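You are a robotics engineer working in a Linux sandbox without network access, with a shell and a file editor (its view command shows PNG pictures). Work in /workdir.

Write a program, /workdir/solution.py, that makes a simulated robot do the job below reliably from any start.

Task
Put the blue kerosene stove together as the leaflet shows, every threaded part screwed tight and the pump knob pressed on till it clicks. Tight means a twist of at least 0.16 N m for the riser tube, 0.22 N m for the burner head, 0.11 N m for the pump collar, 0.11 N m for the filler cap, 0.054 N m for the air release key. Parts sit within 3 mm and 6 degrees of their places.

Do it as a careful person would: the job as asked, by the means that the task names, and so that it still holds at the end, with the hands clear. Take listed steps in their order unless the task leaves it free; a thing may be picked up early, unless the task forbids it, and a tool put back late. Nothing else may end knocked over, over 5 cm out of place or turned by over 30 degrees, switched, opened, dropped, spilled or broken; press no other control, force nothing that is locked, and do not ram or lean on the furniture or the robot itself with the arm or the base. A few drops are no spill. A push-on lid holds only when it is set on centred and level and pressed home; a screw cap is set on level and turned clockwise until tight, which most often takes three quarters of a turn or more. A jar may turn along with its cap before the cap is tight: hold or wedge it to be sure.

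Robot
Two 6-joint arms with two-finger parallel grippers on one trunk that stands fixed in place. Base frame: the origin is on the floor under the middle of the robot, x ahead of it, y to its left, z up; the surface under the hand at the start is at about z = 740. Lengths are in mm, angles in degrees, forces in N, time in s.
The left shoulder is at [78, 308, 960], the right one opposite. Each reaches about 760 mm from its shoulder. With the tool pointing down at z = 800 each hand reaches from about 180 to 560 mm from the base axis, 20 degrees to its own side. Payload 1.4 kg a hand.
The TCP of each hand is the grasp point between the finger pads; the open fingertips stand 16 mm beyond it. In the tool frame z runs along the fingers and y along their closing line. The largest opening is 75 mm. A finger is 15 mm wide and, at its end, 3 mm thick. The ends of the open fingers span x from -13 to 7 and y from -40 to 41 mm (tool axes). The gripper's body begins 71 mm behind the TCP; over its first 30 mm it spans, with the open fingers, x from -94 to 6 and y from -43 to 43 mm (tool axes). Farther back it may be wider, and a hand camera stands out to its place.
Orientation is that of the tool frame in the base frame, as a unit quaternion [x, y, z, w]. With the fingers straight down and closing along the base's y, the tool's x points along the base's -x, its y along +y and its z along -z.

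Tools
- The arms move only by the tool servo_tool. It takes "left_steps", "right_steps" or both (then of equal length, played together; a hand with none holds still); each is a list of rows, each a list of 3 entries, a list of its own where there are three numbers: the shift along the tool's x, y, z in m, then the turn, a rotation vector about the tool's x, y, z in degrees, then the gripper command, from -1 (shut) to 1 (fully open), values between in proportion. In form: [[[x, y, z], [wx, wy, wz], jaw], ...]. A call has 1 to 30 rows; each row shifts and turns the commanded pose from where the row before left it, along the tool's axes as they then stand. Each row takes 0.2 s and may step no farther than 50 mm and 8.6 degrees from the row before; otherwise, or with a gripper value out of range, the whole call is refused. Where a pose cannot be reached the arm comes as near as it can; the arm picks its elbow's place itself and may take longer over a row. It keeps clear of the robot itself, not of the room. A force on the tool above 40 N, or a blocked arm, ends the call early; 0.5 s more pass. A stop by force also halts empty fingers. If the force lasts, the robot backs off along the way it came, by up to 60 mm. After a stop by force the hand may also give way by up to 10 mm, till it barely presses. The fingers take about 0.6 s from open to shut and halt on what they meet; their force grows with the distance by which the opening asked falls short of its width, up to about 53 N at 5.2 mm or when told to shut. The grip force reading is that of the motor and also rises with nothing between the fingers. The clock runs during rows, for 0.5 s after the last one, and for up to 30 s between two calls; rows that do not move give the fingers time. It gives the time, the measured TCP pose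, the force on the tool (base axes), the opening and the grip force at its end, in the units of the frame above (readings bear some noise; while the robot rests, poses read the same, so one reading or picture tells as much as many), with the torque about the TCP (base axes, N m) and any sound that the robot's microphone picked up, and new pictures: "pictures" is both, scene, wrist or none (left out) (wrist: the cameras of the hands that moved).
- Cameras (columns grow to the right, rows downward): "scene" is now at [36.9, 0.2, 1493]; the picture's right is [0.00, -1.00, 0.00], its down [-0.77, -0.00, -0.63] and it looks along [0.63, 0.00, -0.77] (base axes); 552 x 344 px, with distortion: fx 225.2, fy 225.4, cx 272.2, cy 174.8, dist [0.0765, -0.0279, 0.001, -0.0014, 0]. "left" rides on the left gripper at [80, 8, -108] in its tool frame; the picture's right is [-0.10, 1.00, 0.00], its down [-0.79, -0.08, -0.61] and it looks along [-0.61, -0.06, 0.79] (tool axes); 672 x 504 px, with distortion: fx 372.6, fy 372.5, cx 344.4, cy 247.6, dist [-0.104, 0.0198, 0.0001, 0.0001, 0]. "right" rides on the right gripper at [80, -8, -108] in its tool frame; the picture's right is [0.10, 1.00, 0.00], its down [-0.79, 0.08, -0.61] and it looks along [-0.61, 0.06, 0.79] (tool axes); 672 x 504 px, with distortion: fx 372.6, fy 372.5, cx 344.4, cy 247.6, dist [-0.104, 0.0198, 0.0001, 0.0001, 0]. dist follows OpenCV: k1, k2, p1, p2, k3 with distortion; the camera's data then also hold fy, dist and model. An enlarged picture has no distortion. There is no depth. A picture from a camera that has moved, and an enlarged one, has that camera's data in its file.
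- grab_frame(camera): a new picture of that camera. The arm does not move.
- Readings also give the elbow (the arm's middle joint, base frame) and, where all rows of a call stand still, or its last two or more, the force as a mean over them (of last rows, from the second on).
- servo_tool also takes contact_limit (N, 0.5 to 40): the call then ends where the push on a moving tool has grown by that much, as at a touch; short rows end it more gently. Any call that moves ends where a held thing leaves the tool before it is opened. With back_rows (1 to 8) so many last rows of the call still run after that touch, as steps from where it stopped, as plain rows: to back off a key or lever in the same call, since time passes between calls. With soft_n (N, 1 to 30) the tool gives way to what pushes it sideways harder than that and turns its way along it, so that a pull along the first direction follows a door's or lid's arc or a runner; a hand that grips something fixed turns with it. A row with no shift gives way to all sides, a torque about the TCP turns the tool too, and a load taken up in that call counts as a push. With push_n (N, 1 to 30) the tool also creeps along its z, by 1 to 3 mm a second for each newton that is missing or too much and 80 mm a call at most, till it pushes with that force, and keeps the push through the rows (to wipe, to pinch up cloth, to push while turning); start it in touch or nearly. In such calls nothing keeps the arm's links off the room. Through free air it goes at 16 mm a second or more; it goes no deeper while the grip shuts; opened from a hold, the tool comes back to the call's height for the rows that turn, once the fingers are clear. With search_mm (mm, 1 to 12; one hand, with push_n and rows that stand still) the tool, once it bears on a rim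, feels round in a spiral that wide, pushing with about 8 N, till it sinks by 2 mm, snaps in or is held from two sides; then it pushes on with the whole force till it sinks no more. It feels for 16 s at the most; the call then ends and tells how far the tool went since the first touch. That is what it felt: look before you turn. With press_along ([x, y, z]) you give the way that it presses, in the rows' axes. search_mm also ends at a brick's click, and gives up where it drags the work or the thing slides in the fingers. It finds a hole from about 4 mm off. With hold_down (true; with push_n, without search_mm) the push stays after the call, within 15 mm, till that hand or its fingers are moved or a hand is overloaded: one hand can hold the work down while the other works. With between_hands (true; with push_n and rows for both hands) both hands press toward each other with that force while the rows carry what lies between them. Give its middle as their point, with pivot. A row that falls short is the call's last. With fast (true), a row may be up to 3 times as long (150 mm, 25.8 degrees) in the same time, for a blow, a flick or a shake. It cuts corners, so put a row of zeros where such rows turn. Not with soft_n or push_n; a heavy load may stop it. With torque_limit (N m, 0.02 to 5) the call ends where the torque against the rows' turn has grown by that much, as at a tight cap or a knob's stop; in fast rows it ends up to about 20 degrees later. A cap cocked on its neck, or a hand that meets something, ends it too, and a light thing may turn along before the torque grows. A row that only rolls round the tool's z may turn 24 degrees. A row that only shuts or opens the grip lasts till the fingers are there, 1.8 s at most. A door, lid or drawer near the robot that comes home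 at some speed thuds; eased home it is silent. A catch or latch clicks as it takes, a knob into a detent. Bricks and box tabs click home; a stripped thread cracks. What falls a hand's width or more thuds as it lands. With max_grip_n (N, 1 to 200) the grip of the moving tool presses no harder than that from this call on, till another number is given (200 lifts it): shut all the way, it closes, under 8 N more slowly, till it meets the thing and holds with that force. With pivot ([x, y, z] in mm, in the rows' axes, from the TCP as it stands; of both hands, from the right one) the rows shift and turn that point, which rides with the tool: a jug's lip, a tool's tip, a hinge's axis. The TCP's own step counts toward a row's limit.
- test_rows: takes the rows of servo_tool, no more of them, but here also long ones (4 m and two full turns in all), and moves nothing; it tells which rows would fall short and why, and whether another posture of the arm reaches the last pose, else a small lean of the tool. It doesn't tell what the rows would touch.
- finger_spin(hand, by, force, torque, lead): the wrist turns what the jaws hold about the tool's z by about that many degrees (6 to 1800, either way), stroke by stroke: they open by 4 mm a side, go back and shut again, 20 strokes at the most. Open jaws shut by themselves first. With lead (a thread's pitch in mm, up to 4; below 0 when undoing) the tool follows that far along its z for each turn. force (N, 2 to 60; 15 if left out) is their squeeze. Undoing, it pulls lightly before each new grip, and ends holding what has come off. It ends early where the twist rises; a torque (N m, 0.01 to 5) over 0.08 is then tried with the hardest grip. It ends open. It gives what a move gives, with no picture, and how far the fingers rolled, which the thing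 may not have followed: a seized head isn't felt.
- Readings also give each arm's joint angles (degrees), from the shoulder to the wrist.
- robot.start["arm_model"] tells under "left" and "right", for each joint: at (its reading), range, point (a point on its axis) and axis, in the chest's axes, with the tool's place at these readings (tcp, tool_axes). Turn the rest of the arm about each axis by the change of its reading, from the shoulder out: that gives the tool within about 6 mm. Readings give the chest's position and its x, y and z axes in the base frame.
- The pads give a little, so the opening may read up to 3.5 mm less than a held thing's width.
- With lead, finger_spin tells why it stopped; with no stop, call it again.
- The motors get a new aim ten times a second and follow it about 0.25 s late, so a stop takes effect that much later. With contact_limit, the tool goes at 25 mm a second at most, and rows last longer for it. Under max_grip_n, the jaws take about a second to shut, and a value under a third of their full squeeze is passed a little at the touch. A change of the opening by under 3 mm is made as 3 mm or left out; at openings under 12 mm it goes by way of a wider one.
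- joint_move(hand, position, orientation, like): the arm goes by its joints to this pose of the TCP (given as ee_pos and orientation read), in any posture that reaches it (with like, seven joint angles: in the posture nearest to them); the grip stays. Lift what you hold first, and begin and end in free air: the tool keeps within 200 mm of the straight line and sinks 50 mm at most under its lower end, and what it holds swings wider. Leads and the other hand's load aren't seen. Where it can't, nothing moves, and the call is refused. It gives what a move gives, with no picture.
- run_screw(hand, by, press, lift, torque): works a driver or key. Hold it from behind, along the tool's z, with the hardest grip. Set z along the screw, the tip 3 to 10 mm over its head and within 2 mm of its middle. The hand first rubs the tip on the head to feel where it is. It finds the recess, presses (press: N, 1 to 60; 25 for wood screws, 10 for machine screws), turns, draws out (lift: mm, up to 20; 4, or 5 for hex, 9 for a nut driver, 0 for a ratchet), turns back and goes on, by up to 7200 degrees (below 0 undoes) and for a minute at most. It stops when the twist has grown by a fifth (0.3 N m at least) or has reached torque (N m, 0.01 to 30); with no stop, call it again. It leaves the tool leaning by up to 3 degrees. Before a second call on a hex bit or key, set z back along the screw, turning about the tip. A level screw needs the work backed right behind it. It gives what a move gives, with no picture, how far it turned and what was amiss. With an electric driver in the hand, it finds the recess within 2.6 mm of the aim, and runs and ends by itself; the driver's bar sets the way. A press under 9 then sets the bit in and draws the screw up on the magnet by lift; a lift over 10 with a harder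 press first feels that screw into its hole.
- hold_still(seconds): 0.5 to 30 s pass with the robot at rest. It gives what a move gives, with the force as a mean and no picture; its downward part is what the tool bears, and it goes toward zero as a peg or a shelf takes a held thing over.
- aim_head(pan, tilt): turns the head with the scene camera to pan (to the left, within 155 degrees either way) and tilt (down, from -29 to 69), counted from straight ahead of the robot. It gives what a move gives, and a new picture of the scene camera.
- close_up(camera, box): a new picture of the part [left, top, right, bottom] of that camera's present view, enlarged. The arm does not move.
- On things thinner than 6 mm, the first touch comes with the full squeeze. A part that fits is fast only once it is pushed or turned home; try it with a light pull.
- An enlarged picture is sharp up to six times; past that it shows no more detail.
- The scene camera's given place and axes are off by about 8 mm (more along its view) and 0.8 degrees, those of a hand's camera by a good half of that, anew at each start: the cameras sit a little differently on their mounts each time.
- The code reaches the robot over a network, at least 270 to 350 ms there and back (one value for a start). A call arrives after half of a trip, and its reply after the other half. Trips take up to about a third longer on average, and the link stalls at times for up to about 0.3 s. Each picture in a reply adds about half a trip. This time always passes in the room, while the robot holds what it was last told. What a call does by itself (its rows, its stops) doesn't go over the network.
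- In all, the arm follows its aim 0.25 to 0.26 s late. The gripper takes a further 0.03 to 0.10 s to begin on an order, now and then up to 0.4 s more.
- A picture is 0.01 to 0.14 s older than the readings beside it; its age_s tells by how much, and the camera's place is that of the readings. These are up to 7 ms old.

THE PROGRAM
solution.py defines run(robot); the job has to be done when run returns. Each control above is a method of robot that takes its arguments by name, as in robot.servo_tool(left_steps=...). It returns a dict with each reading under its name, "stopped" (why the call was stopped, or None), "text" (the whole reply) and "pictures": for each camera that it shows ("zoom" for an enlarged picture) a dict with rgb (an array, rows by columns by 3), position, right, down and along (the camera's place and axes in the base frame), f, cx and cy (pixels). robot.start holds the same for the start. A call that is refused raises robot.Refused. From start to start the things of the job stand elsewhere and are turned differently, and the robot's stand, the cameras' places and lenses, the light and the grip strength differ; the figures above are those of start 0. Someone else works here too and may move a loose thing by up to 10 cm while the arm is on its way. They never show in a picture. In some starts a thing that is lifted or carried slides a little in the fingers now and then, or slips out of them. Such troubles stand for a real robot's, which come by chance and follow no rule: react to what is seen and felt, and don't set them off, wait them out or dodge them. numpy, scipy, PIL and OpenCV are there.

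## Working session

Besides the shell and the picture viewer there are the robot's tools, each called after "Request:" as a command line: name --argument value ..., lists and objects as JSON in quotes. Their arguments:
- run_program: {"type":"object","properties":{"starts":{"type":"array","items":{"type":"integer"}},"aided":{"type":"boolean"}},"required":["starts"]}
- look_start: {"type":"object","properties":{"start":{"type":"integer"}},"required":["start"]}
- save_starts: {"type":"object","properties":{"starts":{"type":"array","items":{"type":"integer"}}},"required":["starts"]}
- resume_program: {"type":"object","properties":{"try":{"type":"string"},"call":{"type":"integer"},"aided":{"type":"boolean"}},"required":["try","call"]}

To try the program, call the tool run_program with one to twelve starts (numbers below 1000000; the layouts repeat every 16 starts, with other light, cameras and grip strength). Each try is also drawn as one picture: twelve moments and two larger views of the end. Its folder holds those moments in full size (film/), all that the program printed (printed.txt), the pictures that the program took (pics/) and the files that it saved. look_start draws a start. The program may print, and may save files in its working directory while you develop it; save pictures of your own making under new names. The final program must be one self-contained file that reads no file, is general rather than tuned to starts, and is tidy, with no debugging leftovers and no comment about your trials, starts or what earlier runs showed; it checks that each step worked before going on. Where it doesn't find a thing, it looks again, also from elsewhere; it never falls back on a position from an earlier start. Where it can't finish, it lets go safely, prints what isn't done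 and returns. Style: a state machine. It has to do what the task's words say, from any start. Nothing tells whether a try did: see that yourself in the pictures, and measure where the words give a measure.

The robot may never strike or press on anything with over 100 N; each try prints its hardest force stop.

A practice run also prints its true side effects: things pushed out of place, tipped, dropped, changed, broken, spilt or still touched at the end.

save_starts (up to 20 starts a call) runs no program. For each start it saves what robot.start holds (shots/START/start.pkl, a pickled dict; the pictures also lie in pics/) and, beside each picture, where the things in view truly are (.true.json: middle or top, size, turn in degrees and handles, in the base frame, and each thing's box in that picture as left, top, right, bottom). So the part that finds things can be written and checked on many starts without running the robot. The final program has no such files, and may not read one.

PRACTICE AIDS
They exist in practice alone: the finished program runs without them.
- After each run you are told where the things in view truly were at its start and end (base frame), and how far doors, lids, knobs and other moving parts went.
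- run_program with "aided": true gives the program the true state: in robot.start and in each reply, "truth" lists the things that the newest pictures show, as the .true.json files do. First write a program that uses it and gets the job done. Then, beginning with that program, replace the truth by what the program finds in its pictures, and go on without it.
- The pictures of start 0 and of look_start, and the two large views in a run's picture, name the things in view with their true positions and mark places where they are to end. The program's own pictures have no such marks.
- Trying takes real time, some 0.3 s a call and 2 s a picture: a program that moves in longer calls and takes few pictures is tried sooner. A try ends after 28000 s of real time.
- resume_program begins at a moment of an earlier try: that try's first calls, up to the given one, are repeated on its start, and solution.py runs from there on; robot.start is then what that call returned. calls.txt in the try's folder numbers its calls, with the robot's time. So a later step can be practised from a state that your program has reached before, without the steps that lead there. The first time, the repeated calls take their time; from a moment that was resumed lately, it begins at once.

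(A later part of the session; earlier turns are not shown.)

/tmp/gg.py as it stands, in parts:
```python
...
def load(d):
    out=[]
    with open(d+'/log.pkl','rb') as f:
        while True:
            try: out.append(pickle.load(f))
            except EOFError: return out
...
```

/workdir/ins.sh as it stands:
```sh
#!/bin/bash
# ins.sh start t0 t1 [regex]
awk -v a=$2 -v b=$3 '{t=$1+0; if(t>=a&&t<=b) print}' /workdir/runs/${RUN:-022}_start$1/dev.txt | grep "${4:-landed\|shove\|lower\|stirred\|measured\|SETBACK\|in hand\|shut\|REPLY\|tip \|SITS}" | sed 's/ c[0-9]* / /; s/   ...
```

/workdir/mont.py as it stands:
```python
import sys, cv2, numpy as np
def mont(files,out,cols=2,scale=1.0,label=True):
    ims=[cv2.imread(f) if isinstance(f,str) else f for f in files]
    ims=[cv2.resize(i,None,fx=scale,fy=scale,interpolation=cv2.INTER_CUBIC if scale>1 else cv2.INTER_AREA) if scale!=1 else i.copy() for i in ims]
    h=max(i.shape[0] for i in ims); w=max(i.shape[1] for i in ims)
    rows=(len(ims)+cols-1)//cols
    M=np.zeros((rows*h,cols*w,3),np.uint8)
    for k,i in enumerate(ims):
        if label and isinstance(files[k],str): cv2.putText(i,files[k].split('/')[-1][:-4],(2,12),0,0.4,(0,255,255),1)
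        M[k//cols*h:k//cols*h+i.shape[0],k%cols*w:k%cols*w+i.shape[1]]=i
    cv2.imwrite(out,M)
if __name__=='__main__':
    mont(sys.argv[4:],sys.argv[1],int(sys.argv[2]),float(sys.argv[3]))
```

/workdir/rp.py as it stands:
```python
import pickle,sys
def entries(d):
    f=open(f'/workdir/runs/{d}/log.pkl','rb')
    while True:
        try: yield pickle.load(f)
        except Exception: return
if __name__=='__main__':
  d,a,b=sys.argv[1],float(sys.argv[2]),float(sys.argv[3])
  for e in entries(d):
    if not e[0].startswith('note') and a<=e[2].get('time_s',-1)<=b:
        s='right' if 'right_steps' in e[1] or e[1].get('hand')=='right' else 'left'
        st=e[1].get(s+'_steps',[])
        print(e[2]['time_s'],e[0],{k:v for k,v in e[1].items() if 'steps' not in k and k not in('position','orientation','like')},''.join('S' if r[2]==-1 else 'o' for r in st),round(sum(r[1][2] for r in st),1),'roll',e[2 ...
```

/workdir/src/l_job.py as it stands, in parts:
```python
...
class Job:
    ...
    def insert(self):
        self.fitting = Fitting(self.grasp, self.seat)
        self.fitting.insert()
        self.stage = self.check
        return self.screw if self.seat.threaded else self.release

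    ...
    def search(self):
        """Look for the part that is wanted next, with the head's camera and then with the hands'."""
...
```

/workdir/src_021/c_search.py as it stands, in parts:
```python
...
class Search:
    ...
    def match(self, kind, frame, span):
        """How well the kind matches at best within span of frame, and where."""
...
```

View /workdir/v/a.png

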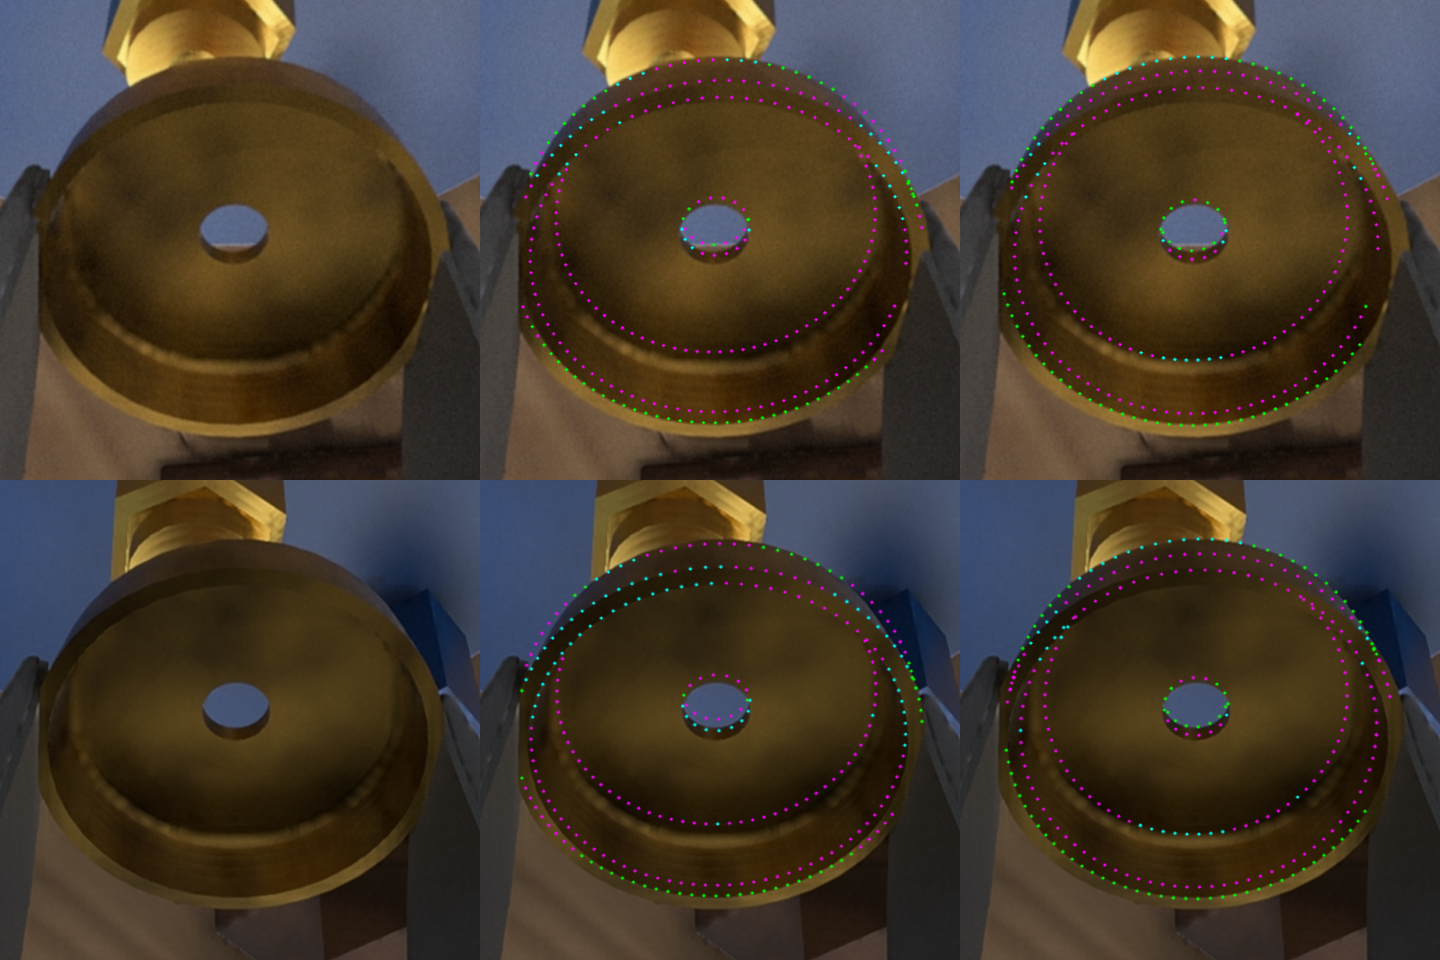

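```bash
cd /workdir; cat > inh.py <<'E'
import glob,sys,re,collections,numpy as np
out=collections.defaultdict(list)
for d in sorted(glob.glob('runs/'+sys.argv[1])):
    name=None; fresh=False; cur=None
    for l in open(d+'/dev.txt'):
        m=re.match(r'(\d+)s c(\d+) p(\d+) (.*)',l)
        if not m: continue
        s=m[4].strip()
        if s.startswith('====='): name=s[6:]
        elif s.startswith('shut'): fresh=True; cur=None
        elif s.startswith('in hand') and fresh:
            v=[float(x) for x in re.search(r'\[(.*?)\]',s)[1].split()]; sup=float(s.split()[-2])
            if cur is None: cur=[d[-3:],m[3],v,sup,1,None]; out[name].append(cur)
            else: cur[4]+=1
        elif s.startswith('landed') and fresh and cur:
            cur[5]=float(re.search(r'\[(.*?)\]',s)[1].split()[2]); fresh=False
for n,L in out.items():
    print('##',n,' | '.join(f"{c[0]}:{c[1]} {c[2][0]:.1f},{c[2][2]:.1f},{c[2][4]:.0f} s{c[3]*100:.0f}{'*' if c[4]>1 else ''} L{c[5]}" for c in L))
E
python3 inh.py '022_*'
```

```text
## riser tube 400:30 -2.6,2.0,-1 s97 L8.9 | 401:33 -0.5,3.7,1 s96 L9.3 | 402:32 -0.2,0.3,1 s98 L8.6 | 404:30 -0.6,2.9,-2 s97 L8.9 | 405:57 -1.7,6.1,-3 s93 LNone | 407:32 0.6,-1.3,1 s98 L8.4 | 409:30 -1.3,-1.1,0 s98 L9.6 | 411:32 0.3,0.2,-1 s96 L8.7 | 412:30 0.2,-1.4,0 s97 L9.0 | 413:30 0.3,0.0,1 s98 L8.2 | 414:38 0.4,3.0,1 s98 L8.0
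## priming cup 400:35 0.4,-1.6,-0 s84 L11.6 | 401:38 0.2,-1.2,-0 s87 L11.6 | 402:45 0.8,-1.2,-1 s83 L12.0 | 404:35 -0.4,1.1,0 s68* L9.5 | 407:41 0.9,0.5,2 s60* L4.7 | 409:50 2.1,2.7,2 s64* L7.5 | 411:37 1.2,-3.2,-1 s87 L11.0 | 412:35 -0.3,2.6,1 s64* L10.3 | 413:35 -2.1,3.1,-0 s67* L8.2 | 414:44 -1.1,2.3,2 s60* L9.3
## burner head 400:40 1.4,-1.7,1 s100 L7.7 | 401:43 1.4,-0.7,1 s98 L6.8 | 402:50 1.7,-2.1,1 s95 L6.7 | 404:40 3.0,-2.6,1 s96 L9.1 | 407:48 0.3,1.7,3 s68* L6.3 | 409:57 1.4,-2.1,1 s98 L7.4 | 411:42 2.0,-3.4,1 s99 L7.6 | 412:42 1.4,-0.8,1 s100 L7.3 | 413:44 2.0,-2.6,0 s100 L7.2
## inner burner cap 400:45 2.0,-3.1,1 s92 L11.2 | 402:55 -0.4,-0.0,0 s74 L8.3 | 404:45 -0.3,-2.0,0 s76 L11.0 | 407:53 0.1,-2.1,0 s74 L10.7 | 409:62 1.0,-1.7,-1 s82 L9.1 | 411:47 0.7,-1.8,0 s80 L9.4 | 412:47 1.9,-0.8,0 s90 L9.4 | 413:49 -1.1,-0.4,-0 s65* L11.6
## outer burner cap 400:50 -1.2,-0.8,-1 s98 L7.1 | 402:60 1.6,-1.5,-2 s99 L7.8 | 404:50 -0.8,-1.7,-1 s99 L5.9 | 407:58 1.1,-2.7,-2 s99 L5.5 | 411:52 -0.2,-1.4,-1 s99 L5.9 | 413:54 0.3,-1.5,-1 s99 L7.3
## leg 400:55 -2.2,-1.0,-1 s96 L33.9 | 400:60 -1.1,-3.1,-0 s95 L32.9 | 400:65 1.2,-5.3,-2 s100 L35.7 | 404:55 -0.3,1.4,-1 s97 L31.8 | 404:60 -0.3,-2.6,-1 s96 L31.6 | 404:65 1.9,-2.1,-1 s100 L33.0 | 407:63 -1.2,-0.9,-1 s99 L32.0 | 407:68 -2.0,-0.7,-1 s95 L30.5 | 407:73 0.3,-3.3,-2 s100 L33.4 | 409:231 -0.4,2.9,-1 s85 L35.4 | 411:57 -1.6,-1.3,-1 s96 L35.4 | 411:62 6.8,1.4,3 s96 L30.0 | 411:67 1.0,-3.2,-1 s100 L33.3 | 413:59 -1.1,0.8,-1 s96 L32.6 | 413:72 9.1,-3.5,3 s79 L40.8 | 413:81 0.9,-5.2,-2 s99 L36.1
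## filler cap 400:71 -0.5,1.1,1 s94 L9.5 | 403:46 0.4,1.1,1 s97 L9.4 | 404:75 -2.2,1.8,1 s100 L9.6 | 407:83 -3.1,2.3,1 s90 L9.3 | 409:236 -1.7,2.1,2 s93 L10.3 | 411:77 -1.9,2.3,1 s96 L11.3
## air release key 400:76 0.2,0.4,-1 s97 L4.7 | 403:51 -0.2,1.9,-1 s98 L5.3 | 404:80 -1.8,1.7,-1 s98 L4.5 | 407:88 -2.2,-0.3,-1 s100 L5.2 | 411:84 -0.2,-1.2,-1 s100 L3.6
## pump plunger 400:81 -3.3,2.1,-0 s100 L61.5 | 403:56 -0.1,-0.5,-0 s99 L62.1 | 404:85 -2.6,-0.2,-0 s100 L60.3 | 407:93 0.1,0.7,1 s100 L62.0 | 411:89 -1.2,2.0,-0 s100 L62.2
## pump collar 400:84 3.3,-0.9,1 s83 L37.9 | 403:59 0.2,-1.4,-0 s87 L35.6 | 404:88 0.5,-1.0,-1 s81 L36.9 | 407:96 -1.4,-1.3,-1 s90 L36.2 | 411:92 -0.7,-2.1,-1 s77 L36.2
## pump knob 400:93 -0.6,-0.2,0 s99 L6.2 | 403:67 -4.8,0.9,-0 s83 L2.7 | 404:95 -1.2,1.2,-0 s97 L6.6 | 407:103 -0.7,1.0,0 s99 L5.8 | 411:100 -0.1,0.6,0 s99 L5.2
## pot ring 404:70 -3.9,1.9,-9 s42* L5.4 | 407:78 0.8,-1.2,-2 s78 L8.9 | 411:72 -2.6,0.9,-3 s85 L-1.3
```

```bash
cd /workdir; W=118 ./ins.sh 413 883 1010 'landed\|shove\|lower\|measured\|tip \|VERD\|stroke\|in hand\|shut\|stirr\|SITS'; echo; W=118 ./ins.sh 413 1456 1570 'landed\|shove\|lower\|measured\|tip \|VERD\|stroke\|in hand\|shut\|stirr\|SITS'
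```

```text
883s p56 SITS outer burner cap [.62 -.26 -1.2 -.23 .19 1.4] .96 151 (T [.12 -.24] 112 140 36 0)
906s p57 shut 36.5 [.03 -.05 -.31] (T [-254.9 79.7] 9 164 -106 1)
908s p57 tip 9 0 [.21 .98 0] [-49.8 21.4 90 65.4 -5.2 4.6] (0 0)
914s p59 in hand [-1.1 -1.5 .85 .57 -.69 -.63] .96 369
914s p59 measured [-16.4 -11 48.0] 9.1 36.5 (T [30.4 -69.5] 55 213 -61 9)
927s p59 landed [-.23 -.85 32.6] 8.9 36.5 (T [20.6 -51.8] 40 197 -62 8)
929s p59 shove .60 2.6 -.17 -.46 (T [19.6 -50.7] 40 197 -62 8)
931s p59 shove 1.2 7.6 1.2 -.59 (T [15.6 -51.4] 40 197 -61 7)
933s p59 shove 1.9 12.6 1.7 -.95 (T [11.7 -50.2] 40 197 -61 6)
945s p59 landed [.04 -.52 34.0] 9.3 36.5 (T [20.6 -51.8] 41 199 -61 9)
947s p59 shove .60 1.1 1.9 -1.2 (T [18.5 -52.7] 40 197 -61 8)
949s p59 shove 1.2 6.5 3.6 -1.6 (T [14.5 -52.4] 40 197 -61 8)
952s p59 shove 1.9 11.1 4.2 -2.1 (T [11.5 -52.2] 40 197 -61 7)
963s p59 landed [1.4 -1.4 33.3] 9 36.5 (T [22.7 -49.9] 41 198 -61 9)
966s p59 shove .60 1.3 .33 -.66 (T [20.7 -49.8] 40 197 -61 8)
968s p59 shove 1.2 6.2 2.1 -1 (T [16.7 -49.5] 40 197 -61 7)
970s p59 shove 1.9 12 2.2 -1.3 (T [12.8 -48.2] 40 197 -61 7)
974s p61 in hand [-.99 -1.5 .59 .59 -.70 -.64] .96 370
974s p61 measured [-12 -7.4 50.7] 9 36.5 (T [27.6 -65.3] 58 215 -61 8)
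986s p61 landed [-1.3 -.44 33.0] 9 36.5 (T [21.4 -53.9] 41 197 -62 8)
989s p61 shove .60 3.3 -1.1 -1.4 (T [19.5 -52.7] 39 196 -62 8)
991s p61 shove 1.2 9.6 1.3 -1.9 (T [14.4 -53.4] 39 196 -62 7)
995s p61 shove 1.9 12.2 1 -2.1 (T [12.5 -52.2] 39 196 -62 6)
1005s p61 landed [.55 -1.7 32.7] 8.6 36.5 (T [24.6 -52.1] 40 197 -62 8)
1007s p61 shove .60 1.4 -.11 -.47 (T [22.6 -50.9] 40 197 -62 8)
1010s p61 shove 1.2 6.7 -.25 -.92 (T [18.7 -49.7] 40 197 -61 7)

1456s p78 SITS leg [-1.1 1.1 .23 -.13 .24 -.17] .98 240 (T [32.2 56.7] 10 164 60 0)
1476s p79 shut 7.5 [.33 .34 .20] (T [-350.2 107.5] 9 164 -106 2)
1478s p79 tip 9 0 [-.74 .68 0] [-40.7 4.2 112.2 57.3 2.1 43.6] (0 0)
1483s p81 in hand [.89 .11 -5.2 .25 -1.7 .37] .99 402
1483s p81 measured [-22.8 -.40 56.4] 9.3 7.5 (T [-70 -28.4] 62 219 179 7)
1500s p81 landed [1.9 -.89 36.1] 9.2 7.5 (T [-66.4 -5.6] 41 197 -180 8)
1502s p81 shove .60 .15 .01 -.02 (T [-66.4 -5.6] 41 197 -180 8)
1504s p81 shove 1.2 .58 .16 -.25 (T [-66.4 -5.6] 41 197 -180 8)
1506s p81 shove 1.9 1.6 -.18 -.25 (T [-66.4 -5.6] 41 197 -180 8)
1508s p81 shove 2.7 6.3 -.44 -1.2 (T [-68.6 -8.5] 40 196 -180 7)
1512s p81 lower 24 1.5 [.06 1.8 25.1] .61 7.5 (T [-61 .02] 29 185 -180 4)
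1512s p81 VERDICT leg True truly False
1514s p81 lower 13 1.5 [.04 .09 23.4] .57 7.5 (T [-61 .02] 28 184 -180 3)
1517s p81 stirred [-.51 -.05 23.0] .48 7.5 (T [-60.9 1.0] 27 183 -180 3)
1519s p81 tip 9 0 [-.74 .68 0] [-42.3 6.1 111.4 57.1 3.7 41.7] (0 0)
1522s p83 in hand [-.45 -.88 -.25 .32 -.29 -.19] .99 413
1522s p83 measured [-13.2 -3.9 59.9] 10.7 7.5 (T [-65.5 -21.7] 65 221 -180 9)
1537s p83 landed [1.9 -1.8 36.2] 9.8 7.5 (T [-65.4 -5.7] 41 197 -180 8)
1539s p83 shove .60 -.38 -.21 -.21 (T [-65.4 -5.7] 41 197 -180 8)
1541s p83 shove 1.2 .50 -.34 -.18 (T [-65.4 -5.7] 41 197 -180 8)
1543s p83 shove 1.9 1.6 -.56 -.17 (T [-65.4 -5.7] 41 197 -180 8)
1545s p83 shove 2.7 2.6 -.73 -.32 (T [-65.4 -5.7] 41 197 -180 8)
1548s p83 lower 24 1.5 [3.5 -1.6 36.4] 1.5 7.5 (T [-57.9 1.8] 41 196 -180 3)
1548s p83 VERDICT leg False truly False
1557s p83 landed [2.2 -2.8 36.7] 9.3 7.5 (T [-65.4 -5.7] 42 197 -180 7)
1560s p83 shove .60 .85 -.06 -.29 (T [-64.4 -5.8] 42 197 -180 7)
1562s p83 shove 1.2 1.9 -.04 -.44 (T [-64.4 -5.8] 42 197 -180 7)
1564s p83 shove 1.9 2.8 .22 -.59 (T [-65.4 -5.7] 42 197 -180 7)
1566s p83 shove 2.7 3.8 .08 -.76 (T [-65.4 -5.7] 42 197 -180 7)
1569s p83 lower 24 1.5 [2.7 -2.3 36.3] 1.4 7.5 (T [-58 .81] 41 196 -180 3)
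1569s p83 VERDICT leg False truly False
```

```bash
cd /workdir; W=118 ./ins.sh 413 1173 1456 'landed\|lower\|measured\|tip \|in hand\|shut\|stirr\|SITS\|before\|sight rack' | head -42; echo; W=118 ./ins.sh 403 1042 1260 'landed\|shove\|lower\|measured\|tip \|VERD\|stroke\|in hand\|shut\|stirr\|SITS\|press\|REPLY' | head -50
```

```text
1173s p69 SITS leg [-1.5 -.40 1.9 .11 .04 .25] .96 249 (T [31.3 -55.6] 10 164 -61 0)
1209s p70 sight rack 9 [2.2 -3.1 1.6 .06 .44 -.32] .90 253
1209s p70 before left leg 0 -65.4 [2.5 -2.8 0 0 0 -.36]
1247s p70 shut 36.5 [-.14 .84 1.1] (T [-302 94.1] 9 164 -106 2)
1250s p70 tip 9 0 [-.30 .95 0] [-44.9 26.8 82.8 64.9 -1.4 69.3] (0 0)
1256s p72 in hand [9.1 1.9 -3.5 -.89 2.6 .33] .79 513
1256s p72 measured [-13.4 15.8 53.4] 7.8 36 (T [9.9 39.2] 50 207 60 8)
1270s p72 landed [1.7 -4 40.8] 9.5 36 (T [26.9 53.0] 38 196 60 10)
1282s p72 lower 24 1.5 [4.9 -4.8 40.9] 2.2 36 (T [36.2 57.4] 41 196 61 2)
1291s p72 landed [2.8 -2.9 41.2] 9.6 36 (T [27.8 51.9] 38 196 61 10)
1303s p72 lower 24 1.5 [2.4 -5.2 40.9] 2.1 36 (T [36.1 55.4] 41 196 61 2)
1312s p72 landed [2.8 -3.4 40.9] 9.7 36 (T [27 54.0] 38 195 60 10)
1323s p72 lower 24 1.5 [3.7 -2 40.6] 1.9 36 (T [34.2 57.5] 41 196 61 2)
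1327s p74 in hand [7 2.2 -3.4 -1 1.8 -.11] .77 366
1327s p74 measured [-17 7.8 53.5] 9.9 36 (T [14.7 35.8] 50 207 60 10)
1341s p74 landed [1.7 -2.7 41.4] 10 36 (T [25.9 53.1] 38 195 60 10)
1353s p74 lower 24 1.5 [3.3 -4.6 41.5] 2 36 (T [35.2 56.4] 41 196 61 2)
1364s p74 landed [3.3 -4.6 41.4] 9.9 36 (T [28 53.9] 38 195 60 10)
1376s p74 lower 24 1.5 [4.2 -1.5 41.3] 1.8 36 (T [33.2 57.6] 41 196 61 2)
1383s p74 landed [2.6 -4.6 41.2] 9.7 36 (T [29.9 52.8] 38 195 60 10)
1407s p74 landed [3.2 -2.4 40.7] 9.8 36 (T [27.9 52.9] 38 195 61 12)
1419s p74 lower 24 1.5 [3.6 -3.9 41.0] 1.9 36 (T [38.1 55.2] 41 196 60 4)
1423s p76 in hand [-2.3 3.5 5.1 -1.5 -2.4 .15] .97 358
1423s p76 measured [-19.1 -.28 45.8] 12.5 36 (T [16.6 34.7] 51 207 60 12)
1435s p76 landed [-1.5 -1.1 33.1] 9.1 36 (T [23.7 50.2] 39 196 61 9)
1446s p76 lower 24 1.5 [.12 -.72 20.4] .20 36 (T [33.1 55.6] 29 183 61 1)
1448s p76 lower 10 1.5 [.37 -.24 6.4] .29 36 (T [33.1 55.6] 15 169 61 1)
1450s p76 lower 0 1.5 [.20 .17 .74] .26 36 (T [33.1 55.6] 10 164 61 1)
1456s p78 SITS leg [-1.1 1.1 .23 -.13 .24 -.17] .98 240 (T [32.2 56.7] 10 164 60 0)

1042s p63 SITS pump collar [.02 -.04 .36 -.71 .69 4.6] .93 184 (T [164 29.0] 111 126 40 0)
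1066s p64 shut 24.8 [1.00 .23 .16] (T [492.4 240.1] 0 22 122 180)
1095s p65 shut 24.8 [-.78 .12 -1.2] (T [455 156.0] 1 23 122 180)
1098s p65 tip 10 0 [-.86 -.51 0] [31.4 16.7 96.9 52.2 -1.2 -.54] (-120 90)
1103s p67 in hand [-4.8 -.18 .86 .16 -.28 .03] .83 152
1103s p67 measured [4.9 5.6 31.9] 10.9 24.8 (T [161.1 31.2] 184 213 171 169)
1118s p67 landed [-4.8 -.99 2.7] 9 24.8 (T [166.6 22.9] 157 184 171 170)
1121s p67 lower 0 2.5 [-3.1 -.81 3.0] .92 24.8 (T [165.8 25.9] 160 182 170 179)
1121s p67 VERDICT pump knob True truly False
1123s p67 press 6 [-3.9, -2.0, 11.7] [-3.2 -1.1 2.2] 1 24.8 (T [165.8 25.9] 160 182 170 179)
1125s p67 press 12 [-2.9, -1.8, 15.1] [-3.5 -.99 1.2] 1.2 24.8 (T [165.8 25.9] 160 182 170 179)
1127s p67 press 18 [-4.1, -2.3, 21.8] [-3 -.89 .31] 1.3 24.8 (T [164.8 26.0] 160 182 170 179)
1129s p67 press 24 [-3.1, -1.5, 27.0] [-3.8 -1.4 -3.3] 1.9 24.8 (T [165.8 25.9] 160 182 170 179)
1131s p67 press 30 [-3.9, -2.1, 30.0] [-6 -2.8 -6.2] 2.5 24.8 (T [165.8 25.9] 160 182 170 180)
1133s p67 press 36 [-3.9, -3.0, 36.0] [-6.2 -2.7 -7.2] 2.7 24.8 (T [165.8 25.9] 160 182 170 180)
1134s p67 REPLY servo_tool {'stopped': 'stopped in row 4 (right hand): the arm was blocked; the commanded pose is now 
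1136s p67 press 42 [-0.5, -0.3, 2.2] [-3.6 -1.6 3.4] 1.4 24.8 (T [165.7 24.9] 160 182 170 180)
1154s p67 landed [-5.9 -2.4 2.3] 9.2 24.8 (T [167.5 20.8] 156 184 171 170)
1156s p67 lower 0 2.5 [-4.6 -2 2.9] 1.1 24.8 (T [165.7 23.9] 160 182 170 179)
1156s p67 VERDICT pump knob True truly False
1158s p67 press 6 [-6.3, -3.9, 10.2] [-4.6 -1.8 1.9] 1.3 24.8 (T [165.7 23.9] 160 182 170 179)
1160s p67 press 12 [-2.9, -1.7, 17.5] [-4.7 -2 1.1] 1.4 24.8 (T [166.7 23.9] 160 182 170 179)
1162s p67 press 18 [-3.9, -1.9, 22.7] [-4.7 -1.9 .01] 1.7 24.8 (T [166.7 23.9] 160 182 170 179)
1164s p67 press 24 [-0.9, -1.0, 27.0] [-6.9 -3.8 -4.1] 2.6 24.8 (T [166.7 23.9] 160 182 170 179)
1166s p67 press 30 [-1.3, -1.0, 31.6] [-7.8 -3.7 -6.4] 3 24.8 (T [166.7 23.9] 159 182 170 180)
1168s p67 press 36 [-4.5, -1.8, 36.4] [-8.1 -4.3 -7.3] 3.1 24.8 (T [166.7 23.9] 159 182 170 180)
1170s p67 REPLY servo_tool {'stopped': 'stopped in row 4 (right hand): the arm was blocked; the commanded pose is now 
1172s p67 press 42 [-0.1, 0.9, 1.2] [-31.2 -19.7 -46.6] 12.1 24.8 (T [179.6 3.2] 104 146 -166 111)
1190s p67 landed [-4.1 -3.4 -.34] 8.6 24.8 (T [167.7 23.8] 154 191 -149 91)
1192s p67 lower 0 2.5 [-3.5 -2.6 .67] .79 24.8 (T [165.8 26.9] 153 193 -157 100)
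1192s p67 VERDICT pump knob True truly False
1194s p67 press 6 [-5.3, -3.6, 9.1] [-3.3 -2.3 -.50] 1.1 24.8 (T [165.8 26.9] 153 193 -158 100)
1196s p67 press 12 [-4.8, -4.3, 16.1] [-2.7 -1.7 -1.3] 1.1 24.8 (T [165.9 27.9] 153 193 -158 100)
1199s p67 press 18 [-2.1, -2.7, 20.5] [-2.7 -1.7 -2.1] 1.3 24.8 (T [165.9 27.9] 153 193 -158 100)
1201s p67 press 24 [-2.7, -2.3, 26.3] [-3.4 -1.6 -4.2] 1.7 24.8 (T [164.8 27.0] 153 193 -158 100)
1203s p67 press 30 [-1.2, -0.2, 7.4] [-31.6 -19.2 -51.5] 12.1 24.4 (T [180.4 -.87] 113 142 -112 14)
1212s p69 in hand [-2.3 -.29 1.4 .25 .61 .01] .21 142
1212s p69 in hand [-3.9 .05 -12 1.3 -5.2 .45] .99 162
1212s p69 measured [-3.3 -3.8 40.8] 14.5 24.4 (T [169.6 21.7] 191 219 -113 11)
1225s p69 landed [-2.2 -.56 5.3] 9.3 24.4 (T [165.7 23.9] 158 183 -112 6)
1227s p69 shove 1 2 .20 -.31 (T [164.8 26.0] 158 183 -112 6)
1230s p69 shove 2 2.8 0 -.19 (T [164.8 26.0] 158 183 -112 6)
1232s p69 shove 3.1 7.5 .14 -.49 (T [163 30.1] 158 183 -112 7)
1234s p69 shove 4.5 8 .24 -.51 (T [163 30.1] 158 183 -112 7)
1237s p69 lower 0 2.5 [-.09 .97 -.84] .23 24.4 (T [163 29.1] 152 177 -111 7)
1237s p69 VERDICT pump knob True truly True
1239s p69 press 6 [-4.8, -2.7, 6.2] [-.22 1.5 -2.8] .50 24.4 (T [161.9 28.1] 151 176 -111 7)
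1241s p69 press 12 [-5.4, -3.7, 10.5] [.50 2.1 -4.2] .60 24.4 (T [161.9 28.1] 151 176 -111 7)
1243s p69 press 18 [-2.8, -0.3, 17.1] [.51 1.9 -5.3] .82 24.4 (T [161.9 28.1] 150 176 -111 7)
1250s p69 press 24 [-4.1, -1.8, 21.5] [.30 2.1 -7.3] 1.2 24.4 (T [162.9 28.1] 149 175 -111 7)
```

```bash
cd /workdir; cat src/c_search.py; grep -n "before right riser\|before right pump knob" runs/022_start403/dev.txt | head -4; ls runs/022_start403/p | sed -n '26,40p;63,66p' | tr '\n' ' '
```

```text
from c_models import *


# ---------------------------------------------------------------------------
# Searching a picture for parts that stand on the table
# ---------------------------------------------------------------------------

TABLE = 740.0
GOOD_MATCH = 0.6


def pixel_grid(middle, count, step):
    line = np.arange(-count, count + 1) * step
    return np.stack(np.meshgrid(line + middle[0], line + middle[1]), -1)


class Search:
    """Looks for the shapes of parts among the colours of a view, leaving out what the bodies in hidden cover."""

    def __init__(self, view, hidden):
        self.view = view
        pixels = np.stack(np.meshgrid(np.arange(2, view.width, 4), np.arange(2, view.height, 4)), -1)
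        material = cast(hidden, view.eye, view.rays(pixels), TABLE)[1].reshape(pixels.shape[:2])
        clear = cv2.erode((material == WOOD).astype(np.float32), np.ones((3, 3)))
        self.clear = cv2.resize(clear, (view.width, view.height))
        self.clear[[0, -1]] = self.clear[:, [0, -1]] = 0

    def spots(self, kind):
        """Places on the table where a patch of the kind's colour shows, and how wide each patch is."""
        mask = (self.view.likeness[kind.material] * self.clear > 0.5).astype(np.uint8)
        _, _, boxes, middles = cv2.connectedComponentsWithStats(cv2.morphologyEx(mask, cv2.MORPH_CLOSE, np.ones((3, 3))))
        for box, point in zip(boxes[1:], self.view.on_level(middles[1:], TABLE + kind.middle[2]) if mask.any() else ()):
            scale = norm(point - self.view.eye) / self.view.focal[0]
            if box[4] * scale ** 2 > 0.3 * kind.radius ** 2 and max(box[2:4]) * scale < 6 * kind.reach + 120:
                yield point - UP * kind.middle[2], max(box[2:4]) * scale

    def shows(self, thing):
        """Whether the thing would be in plain sight where it is thought to be."""
        middle, radius = apply(thing.frame, thing.kind.middle), thing.kind.radius
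        points = middle + [0.7 * radius * toward(angle) for angle in range(0, 360, 45)]
        steep = unit(self.view.eye - middle)[2] > 0.55 and (middle - self.view.eye) @ self.view.frame[:3, 2] > 40
        return steep and sample(self.clear, self.view.project(points)).mean() > 0.8

    def match(self, kind, frame, span):
        """How well the kind matches at best within span of frame, and where."""
        view, middle = self.view, apply(frame, kind.middle)
        centre, scale = view.project(middle), view.focal[0] / ((middle - view.eye) @ view.frame[:3, 2])
        step = kind.reach * scale / 22
        inner, outer = pixel_grid(centre, 28, step), pixel_grid(centre, 29 + int(span * scale / step), step)
        drawn = cast([(kind.shapes, frame)], view.eye, view.rays(inner), TABLE - 0.5)[1].reshape(inner.shape[:2])
        body = (drawn > WOOD).astype(np.float32)
        margin = 3 if step > 0.8 else 5
        ring = cv2.dilate(body, np.ones((margin + 4,) * 2)) - cv2.dilate(body, np.ones((margin,) * 2))
        clear = sample(self.clear, outer)

        def total(mask, material=None):
            image = clear if material is None else sample(view.likeness[material], outer) * clear
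            return cv2.matchTemplate(image, mask.astype(np.float32), cv2.TM_CCORR)
        shown = {material: total(drawn == material) for material in set(np.unique(drawn)) & set(view.likeness) - {WOOD}}
        weights = {material: (np.maximum(area, 0) + 1) ** -0.5 for material, area in shown.items()}
        filled = sum(total(drawn == material, material) * weights[material] for material in shown)
        filled = filled / (sum(shown[material] * weights[material] for material in shown) + 0.1)
        around = total(ring) + 1
        spilt = (0.6 * total(ring, kind.material) + 0.4 * (around - total(ring, WOOD))) / around
        share = total(body) / (body.sum() + 1)
        quality = (filled - spilt) * (0.85 + 0.15 * share) * (share > 0.45)
        best = np.array(np.unravel_index(quality.argmax(), quality.shape))
        found = view.on_level(centre + (best[::-1] - (len(quality) - 1) / 2) * step, middle[2])[0]
        return quality.max(), shifted(frame, found - middle)

    def closest(self, kind, place, span, yaw=None):
        """The best match about a place, near that yaw or at any."""
        yaws = np.arange(0, max(kind.period, 1), 15) if yaw is None else [yaw]
        trials = [flat_pose(place, yaw) @ pose(-kind.middle * (1, 1, 0)) for yaw in yaws]
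        quality, frame = max((self.match(kind, trial, span) for trial in trials), key=lambda pair: pair[0])
        for spread in (6, 3) if kind.period else (0,):
            trials = [frame @ flat_pose((0, 0, 0), yaw) for yaw in {-spread, 0, spread}]
            quality, frame = max((self.match(kind, trial, 0.2 * kind.reach) for trial in trials), key=lambda pair: pair[0])
        return quality, frame

    def candidates(self, kind, near=None, within=150.0):
        """Matches of the kind, the best first."""
        found = []
        for place, width in self.spots(kind):
            if (near is None or norm((place - near)[:2]) < within + width / 2) and 150 < place[0] < 950:
                found.append(self.closest(kind, place, max(width / 2 - kind.radius, 0) + 0.5 * kind.reach))
        return sorted(found, key=lambda pair: -pair[0])


def distinct(matches):
    """The best few matches, each at a place of its own."""
    kept = []
    for quality, frame in sorted(matches, key=lambda match: -match[0]):
        if all(norm(frame[:3, 3] - other[:3, 3]) > 18 for _, other in kept):
            kept.append((quality, frame))
    return kept[:3]


def share_out(offers, eye, taken=()):
    """The best choice of at most one match (quality, frame) per kind such that no two claim the same patch."""
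    if not offers:
        return 0.0, {}
    (kind, matches), rest = offers[0], offers[1:]
    best = share_out(rest, eye, taken)
    for quality, frame in matches:
        middle = apply(frame, kind.middle)
        apart = [norm(np.cross(middle - other, unit(middle - eye))) > 0.6 * (kind.radius + radius)
                 for other, radius in taken]
        if quality > GOOD_MATCH and all(apart):
            worth, chosen = share_out(rest, eye, (*taken, (middle, kind.radius)))
            if worth + quality - 0.3 > best[0]:
                best = worth + quality - 0.3, {**chosen, kind: frame}
    return best
14:82s c27 p17 before right riser tube 0 -106.9 [-13.0 4.9 .00 .00 .00 3.0]
68:293s c105 p28 before right riser tube 0 13.0 [-4.7 5.8 .00 .00 .00 9.8]
81:377s c127 p39 before right riser tube 0 4.4 [-7.8 -6.6 .00 .00 .00 .94]
90:395s c136 p40 before right riser tube 0 3.0 [.43 2.3 .00 .00 .00 -4.9]
026_r.png 027_l.png 028_r.png 029_s.png 030_sz.png 031_sz.png 032_sz.png 033_sz.png 034_s.png 035_sz.png 036_sz.png 037_sz.png 038_sz.png 039_r.png 040_r.png 063_rz.png 064_r.png 065_r.png 066_r.png 
```

```bash
cd /workdir; P=runs/022_start403/p; python3 mont.py v/a.png 2 1 $P/026_r.png $P/028_r.png $P/039_r.png $P/064_r.png
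```

```text
(no output)
```

View /workdir/v/a.png

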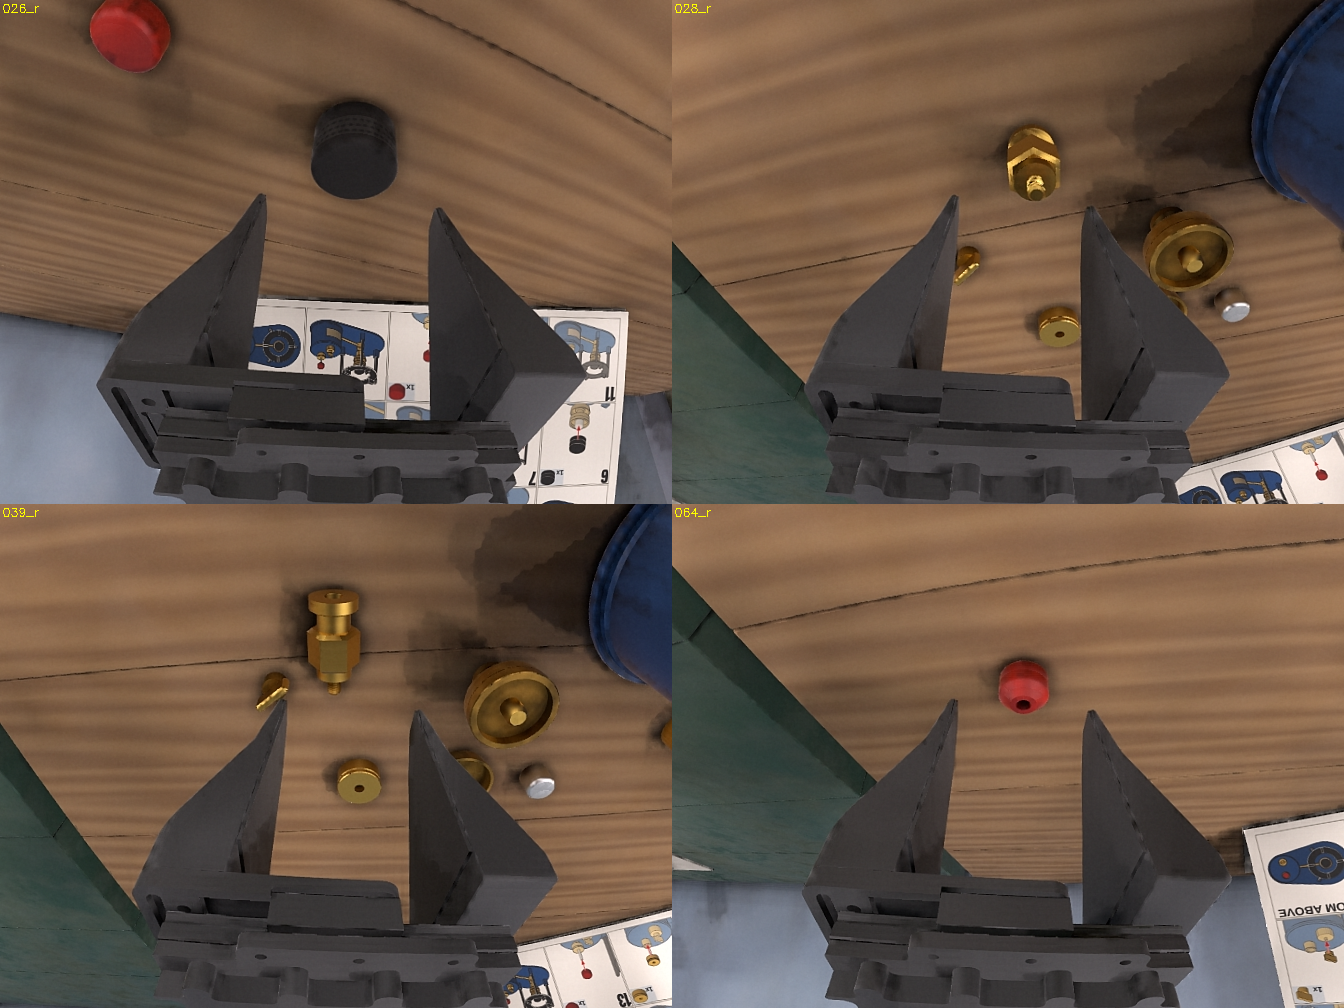

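```bash
cd /workdir; cat > trk.py <<'E'
"changes of the true poses: python3 trk.py run [name]"
import sys,numpy as np
from rp import entries
last={}
for e in entries(sys.argv[1]):
    if e[0].startswith('note'): continue
    for t in e[2].get('truth',[]):
        if t['name']=='stove leg' or (len(sys.argv)>2 and not any(a in t['name'] for a in sys.argv[2:])): continue
        v=np.r_[t['centre'],t['tilt'],t['yaw']*(t['name']=='stove tank')]
        if t['name'] not in last or abs(v-last[t['name']]).max()>2.5:
            if t['foot_top_z'][0]<743: print(e[2].get('time_s'),t['name'],t['centre'],t['yaw'],t['tilt'],'R',e[2].get('right_ee_pos'))
            last[t['name']]=v
E
python3 trk.py 022_start403 knob outer tank | cut -c1-150 | head -40; python3 - <<'E'
import sys; sys.path.insert(0,'/workdir')
from rp import entries
for e in entries('022_start403'):
    if e[2].get('time_s',0)>376:
        print([t for t in e[2]['truth'] if 'riser' in t['name']]); break
E
```

```text
0.0 stove tank [540.0, 37.0, 801.0] -92.0 0 R [239.1, -487.6, 991.4]
0.0 outer burner cap [612.0, -199.0, 754.0] -90.0 0 R [239.1, -487.6, 991.4]
0.0 pump knob [587.0, -301.0, 751.0] -83.0 0 R [239.1, -487.6, 991.4]
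135.3 stove tank [527.0, 36.0, 801.0] -89.0 0 R [550.6, -54.3, 877.1]
137.1 stove tank [511.0, 29.0, 801.0] -89.0 0 R [534.7, -61.5, 876.5]
138.8 stove tank [482.0, 18.0, 801.0] -89.0 0 R [505.4, -70.9, 876.0]
140.6 stove tank [444.0, 8.0, 801.0] -88.0 0 R [469.4, -80.4, 875.2]
142.4 stove tank [407.0, -4.0, 801.0] -88.0 0 R [432.1, -92.1, 874.7]
144.2 stove tank [368.0, -17.0, 801.0] -87.0 0 R [393.2, -104.6, 874.3]
146.1 stove tank [341.0, -26.0, 801.0] -87.0 0 R [365.2, -113.8, 874.2]
232.8 outer burner cap [614.0, -203.0, 754.0] -90.0 0 R [614.5, -197.4, 769.5]
237.9 outer burner cap [593.0, -218.0, 754.0] 81.0 180 R [553.8, -382.7, 830.0]
237.9 pump knob [603.0, -437.0, 751.0] 34.0 180 R [553.8, -382.7, 830.0]
1073.3 pump knob [516.0, -404.0, 751.0] 35.0 179 R [510.2, -405.0, 761.6]
[{'name': 'riser tube', 'centre': [377.0, -332.0, 753.0], 'size': [26.0, 29.0, 57.0], 'yaw': -3.0, 'tilt': 91, 'foot_top_z': [739.0, 766.0]}]
```

```bash
cd /workdir; cat tp.py; python3 - <<'E'
import sys; sys.path.insert(0,'/workdir/src')
from tp import *
import json,glob
for n in range(16):
    fs=glob.glob(f'/workdir/shots/{n}/**/*scene*.true.json',recursive=True)
    if not fs: print(n,'none'); continue
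    T=json.load(open(fs[0])); T=T if isinstance(T,list) else T.get('things',T)
    L=sorted(((round(np.hypot(t['centre'][0]-60,abs(t['centre'][1])-300)),t['name'],t['centre'][:2]) for t in T if t['name'] not in('stove tank',) and 'leg' not in t['name'] and 'plunger' not in t['name']),reverse=True)
    print(n,L[:2] if n!=15 else L)
E
sed -n 95,150p src/b_vision.py
```

```text
import sys; sys.path[:0]=['/workdir','/workdir/src']
from i_plans import *
import pickle,json,glob,time
KINDS={k.name:k for k in list(globals().values()) if isinstance(k,Kind)}
class R: pass
def world(n):
    r=R(); r.start=pickle.load(open(f'/workdir/shots/{n}/start.pkl','rb'))
    tr={}
    for f in glob.glob(f'/workdir/shots/{n}/pics/*.true.json'):
        for t in json.load(open(f))['things']: tr[t['name']]=t
    b=Bench(r); L=Hand(r,'left',b); Rr=Hand(r,'right',b)
    t=tr['stove tank']; b.tank=Tank(b.belief,standing([*(vec(*t['centre'])-68.3*toward(t['yaw']))[:2],t['yaw']]))
    t=tr['stove leg rack']; b.rack=Thing(RACK,flat_pose(vec(*t['centre'][:2],740)-12.4*toward(t['yaw']+90),t['yaw']))
    b.legs=[Thing(LEG,l,b.rack) for l in RACK_LEGS]; b.parts[PLUNGER]=Thing(PLUNGER,RACK_PLUNGER,b.rack)
    for k in LOOSE_KINDS:
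        if k.name in tr: t=tr[k.name]; b.parts[k]=Thing(k,flat_pose((*t['centre'][:2],740),t['yaw']))
    return b,L,Rr
if __name__=='__main__':
  for n in range(16):
    b,L,Rr=world(n); t=time.time(); p=haul_plan(b,L,Rr)
    if not p: print(n,'NONE',b.tank.place,b.rack.place); continue
    h,way=p; e=h.at(1)
    print(n,len(b.parts),b.tank.place[:2],e[:2,3],round(yaw_of(e)),h.bow,round(h.gap_to(b.rack)),[p.kind.name[-6:] for p in way],[(round(yaw_of(g@pose(rotation=TOOL_DOWN))),round(180-lean_of(g))) for g in h.grips.values()],round(time.time()-t,1))
0 [(621, 'pump knob', [679.0, -345.0]), (573, 'inner burner cap', [618.0, -169.0])]
1 [(581, 'pot ring', [637.0, 366.0]), (569, 'outer burner cap', [624.0, -228.0])]
2 [(604, 'outer burner cap', [659.0, -222.0]), (594, 'pot ring', [645.0, 404.0])]
3 [(607, 'pot ring', [665.0, 354.0]), (561, 'outer burner cap', [612.0, -199.0])]
4 [(612, 'outer burner cap', [671.0, -269.0]), (598, 'pot ring', [657.0, 271.0])]
5 [(607, 'pot ring', [666.0, 331.0]), (563, 'filler cap', [590.0, 489.0])]
6 [(621, 'pump knob', [677.0, -227.0]), (612, 'pot ring', [656.0, 441.0])]
7 [(600, 'pump knob', [657.0, -357.0]), (562, 'outer burner cap', [622.0, -281.0])]
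8 [(600, 'pump knob', [658.0, -344.0]), (594, 'inner burner cap', [647.0, -211.0])]
9 [(633, 'pump knob', [688.0, -223.0]), (591, 'filler cap', [618.0, 496.0])]
10 [(573, 'outer burner cap', [629.0, -230.0]), (559, 'pot ring', [618.0, 333.0])]
11 [(604, 'pot ring', [655.0, 406.0]), (546, 'outer burner cap', [602.0, -236.0])]
12 [(611, 'pump knob', [661.0, -190.0]), (592, 'pot ring', [650.0, 347.0])]
13 [(674, 'pump knob', [733.0, -267.0]), (537, 'air release key', [590.0, -389.0])]
14 [(533, 'priming cup', [589.0, -238.0]), (504, 'pot ring', [559.0, 374.0])]
15 [(734, 'pump knob', [794.0, -307.0]), (563, 'pot ring', [618.0, 222.0]), (559, 'outer burner cap', [619.0, -292.0]), (491, 'air release key', [538.0, -413.0]), (476, 'pump collar', [534.0, -338.0]), (445, 'inner burner cap', [504.0, -273.0]), (394, 'burner head', [434.0, -423.0]), (382, 'priming cup', [442.0, -309.0]), (377, 'riser tube', [398.0, -132.0]), (313, 'filler cap', [373.0, 301.0])]

class Lathe:
    """A turned shape about an upright axis. The profile (r, z) runs from the bottom outward, up and inward."""

    def __init__(self, profile, material, at=(0, 0, 0), rims=None):
        self.profile, self.material, self.at = np.array(profile, float), material, vec(*at)
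        self.rims = range(len(profile)) if rims is None else rims
        low, high = self.profile[:, 1].min(), self.profile[:, 1].max()
        self.middle = self.at + UP * (low + high) / 2
        self.reach = math.hypot(self.profile[:, 0].max(), (high - low) / 2)

    def moved(self, frame):
        return Lathe(self.profile, self.material, apply(frame, self.at), self.rims)

    def edges(self, eye, step):
        """Points and directions of the rims and of the outline seen from eye."""
        eye = eye - self.at
        points, tangents = [np.zeros((0, 3))], [np.zeros((0, 3))]
        for r, z in self.profile[list(self.rims)]:
            if r > 0:
                angle = 2 * np.pi * spread(max(2 * np.pi * r, 16 * step), step)
                points.append(np.c_[r * np.cos(angle), r * np.sin(angle), np.full(len(angle), z)])
                tangents.append(np.c_[-np.sin(angle), np.cos(angle), 0 * angle])
        for (r0, z0), (r1, z1) in zip(self.profile, self.profile[1:]):
            if z1 - z0 < 1.5:
                continue
            cosine = (r0 + (r1 - r0) * (eye[2] - z0) / (z1 - z0)) / max(math.hypot(*eye[:2]), 1e-6)
            for side in (-1, 1) if abs(cosine) < 1 else ():
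                outward = toward(heading(eye) + side * math.degrees(math.acos(cosine)))
                start, run = outward * r0 + UP * z0, outward * (r1 - r0) + UP * (z1 - z0)
                along = spread(norm(run), step)
                points.append(start + along[:, None] * run)
                tangents.append(np.tile(unit(run), (len(along), 1)))
        return np.concatenate(points) + self.at, np.concatenate(tangents)

    def depth(self, eye, rays):
        eye = eye - self.at
        square, mixed, start = (rays[:, :2] ** 2).sum(1), rays[:, :2] @ eye[:2], eye[:2] @ eye[:2]
        nearest = np.full(len(rays), np.inf)
        for (r0, z0), (r1, z1) in zip(self.profile, self.profile[1:]):
            if abs(z1 - z0) < 1e-6:
                t = (z0 - eye[2]) / rays[:, 2]
                r2 = start + 2 * mixed * t + square * t * t
                trials = [(t, (r2 >= min(r0, r1) ** 2) & (r2 <= max(r0, r1) ** 2))]
            else:
                slope = (r1 - r0) / (z1 - z0)
                base, growth = r0 + slope * (eye[2] - z0), slope * rays[:, 2]
                a, b = square - growth ** 2, mixed - base * growth
                root = np.sqrt(b * b - a * (start - base ** 2))
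                trials = [(t, abs(eye[2] + t * rays[:, 2] - (z0 + z1) / 2) <= abs(z1 - z0) / 2)
                          for t in ((-b - root) / a, (-b + root) / a)]
            for t, hit in trials:
                nearest = np.where(hit & (t > 0) & (t < nearest), t, nearest)
        return nearest
```

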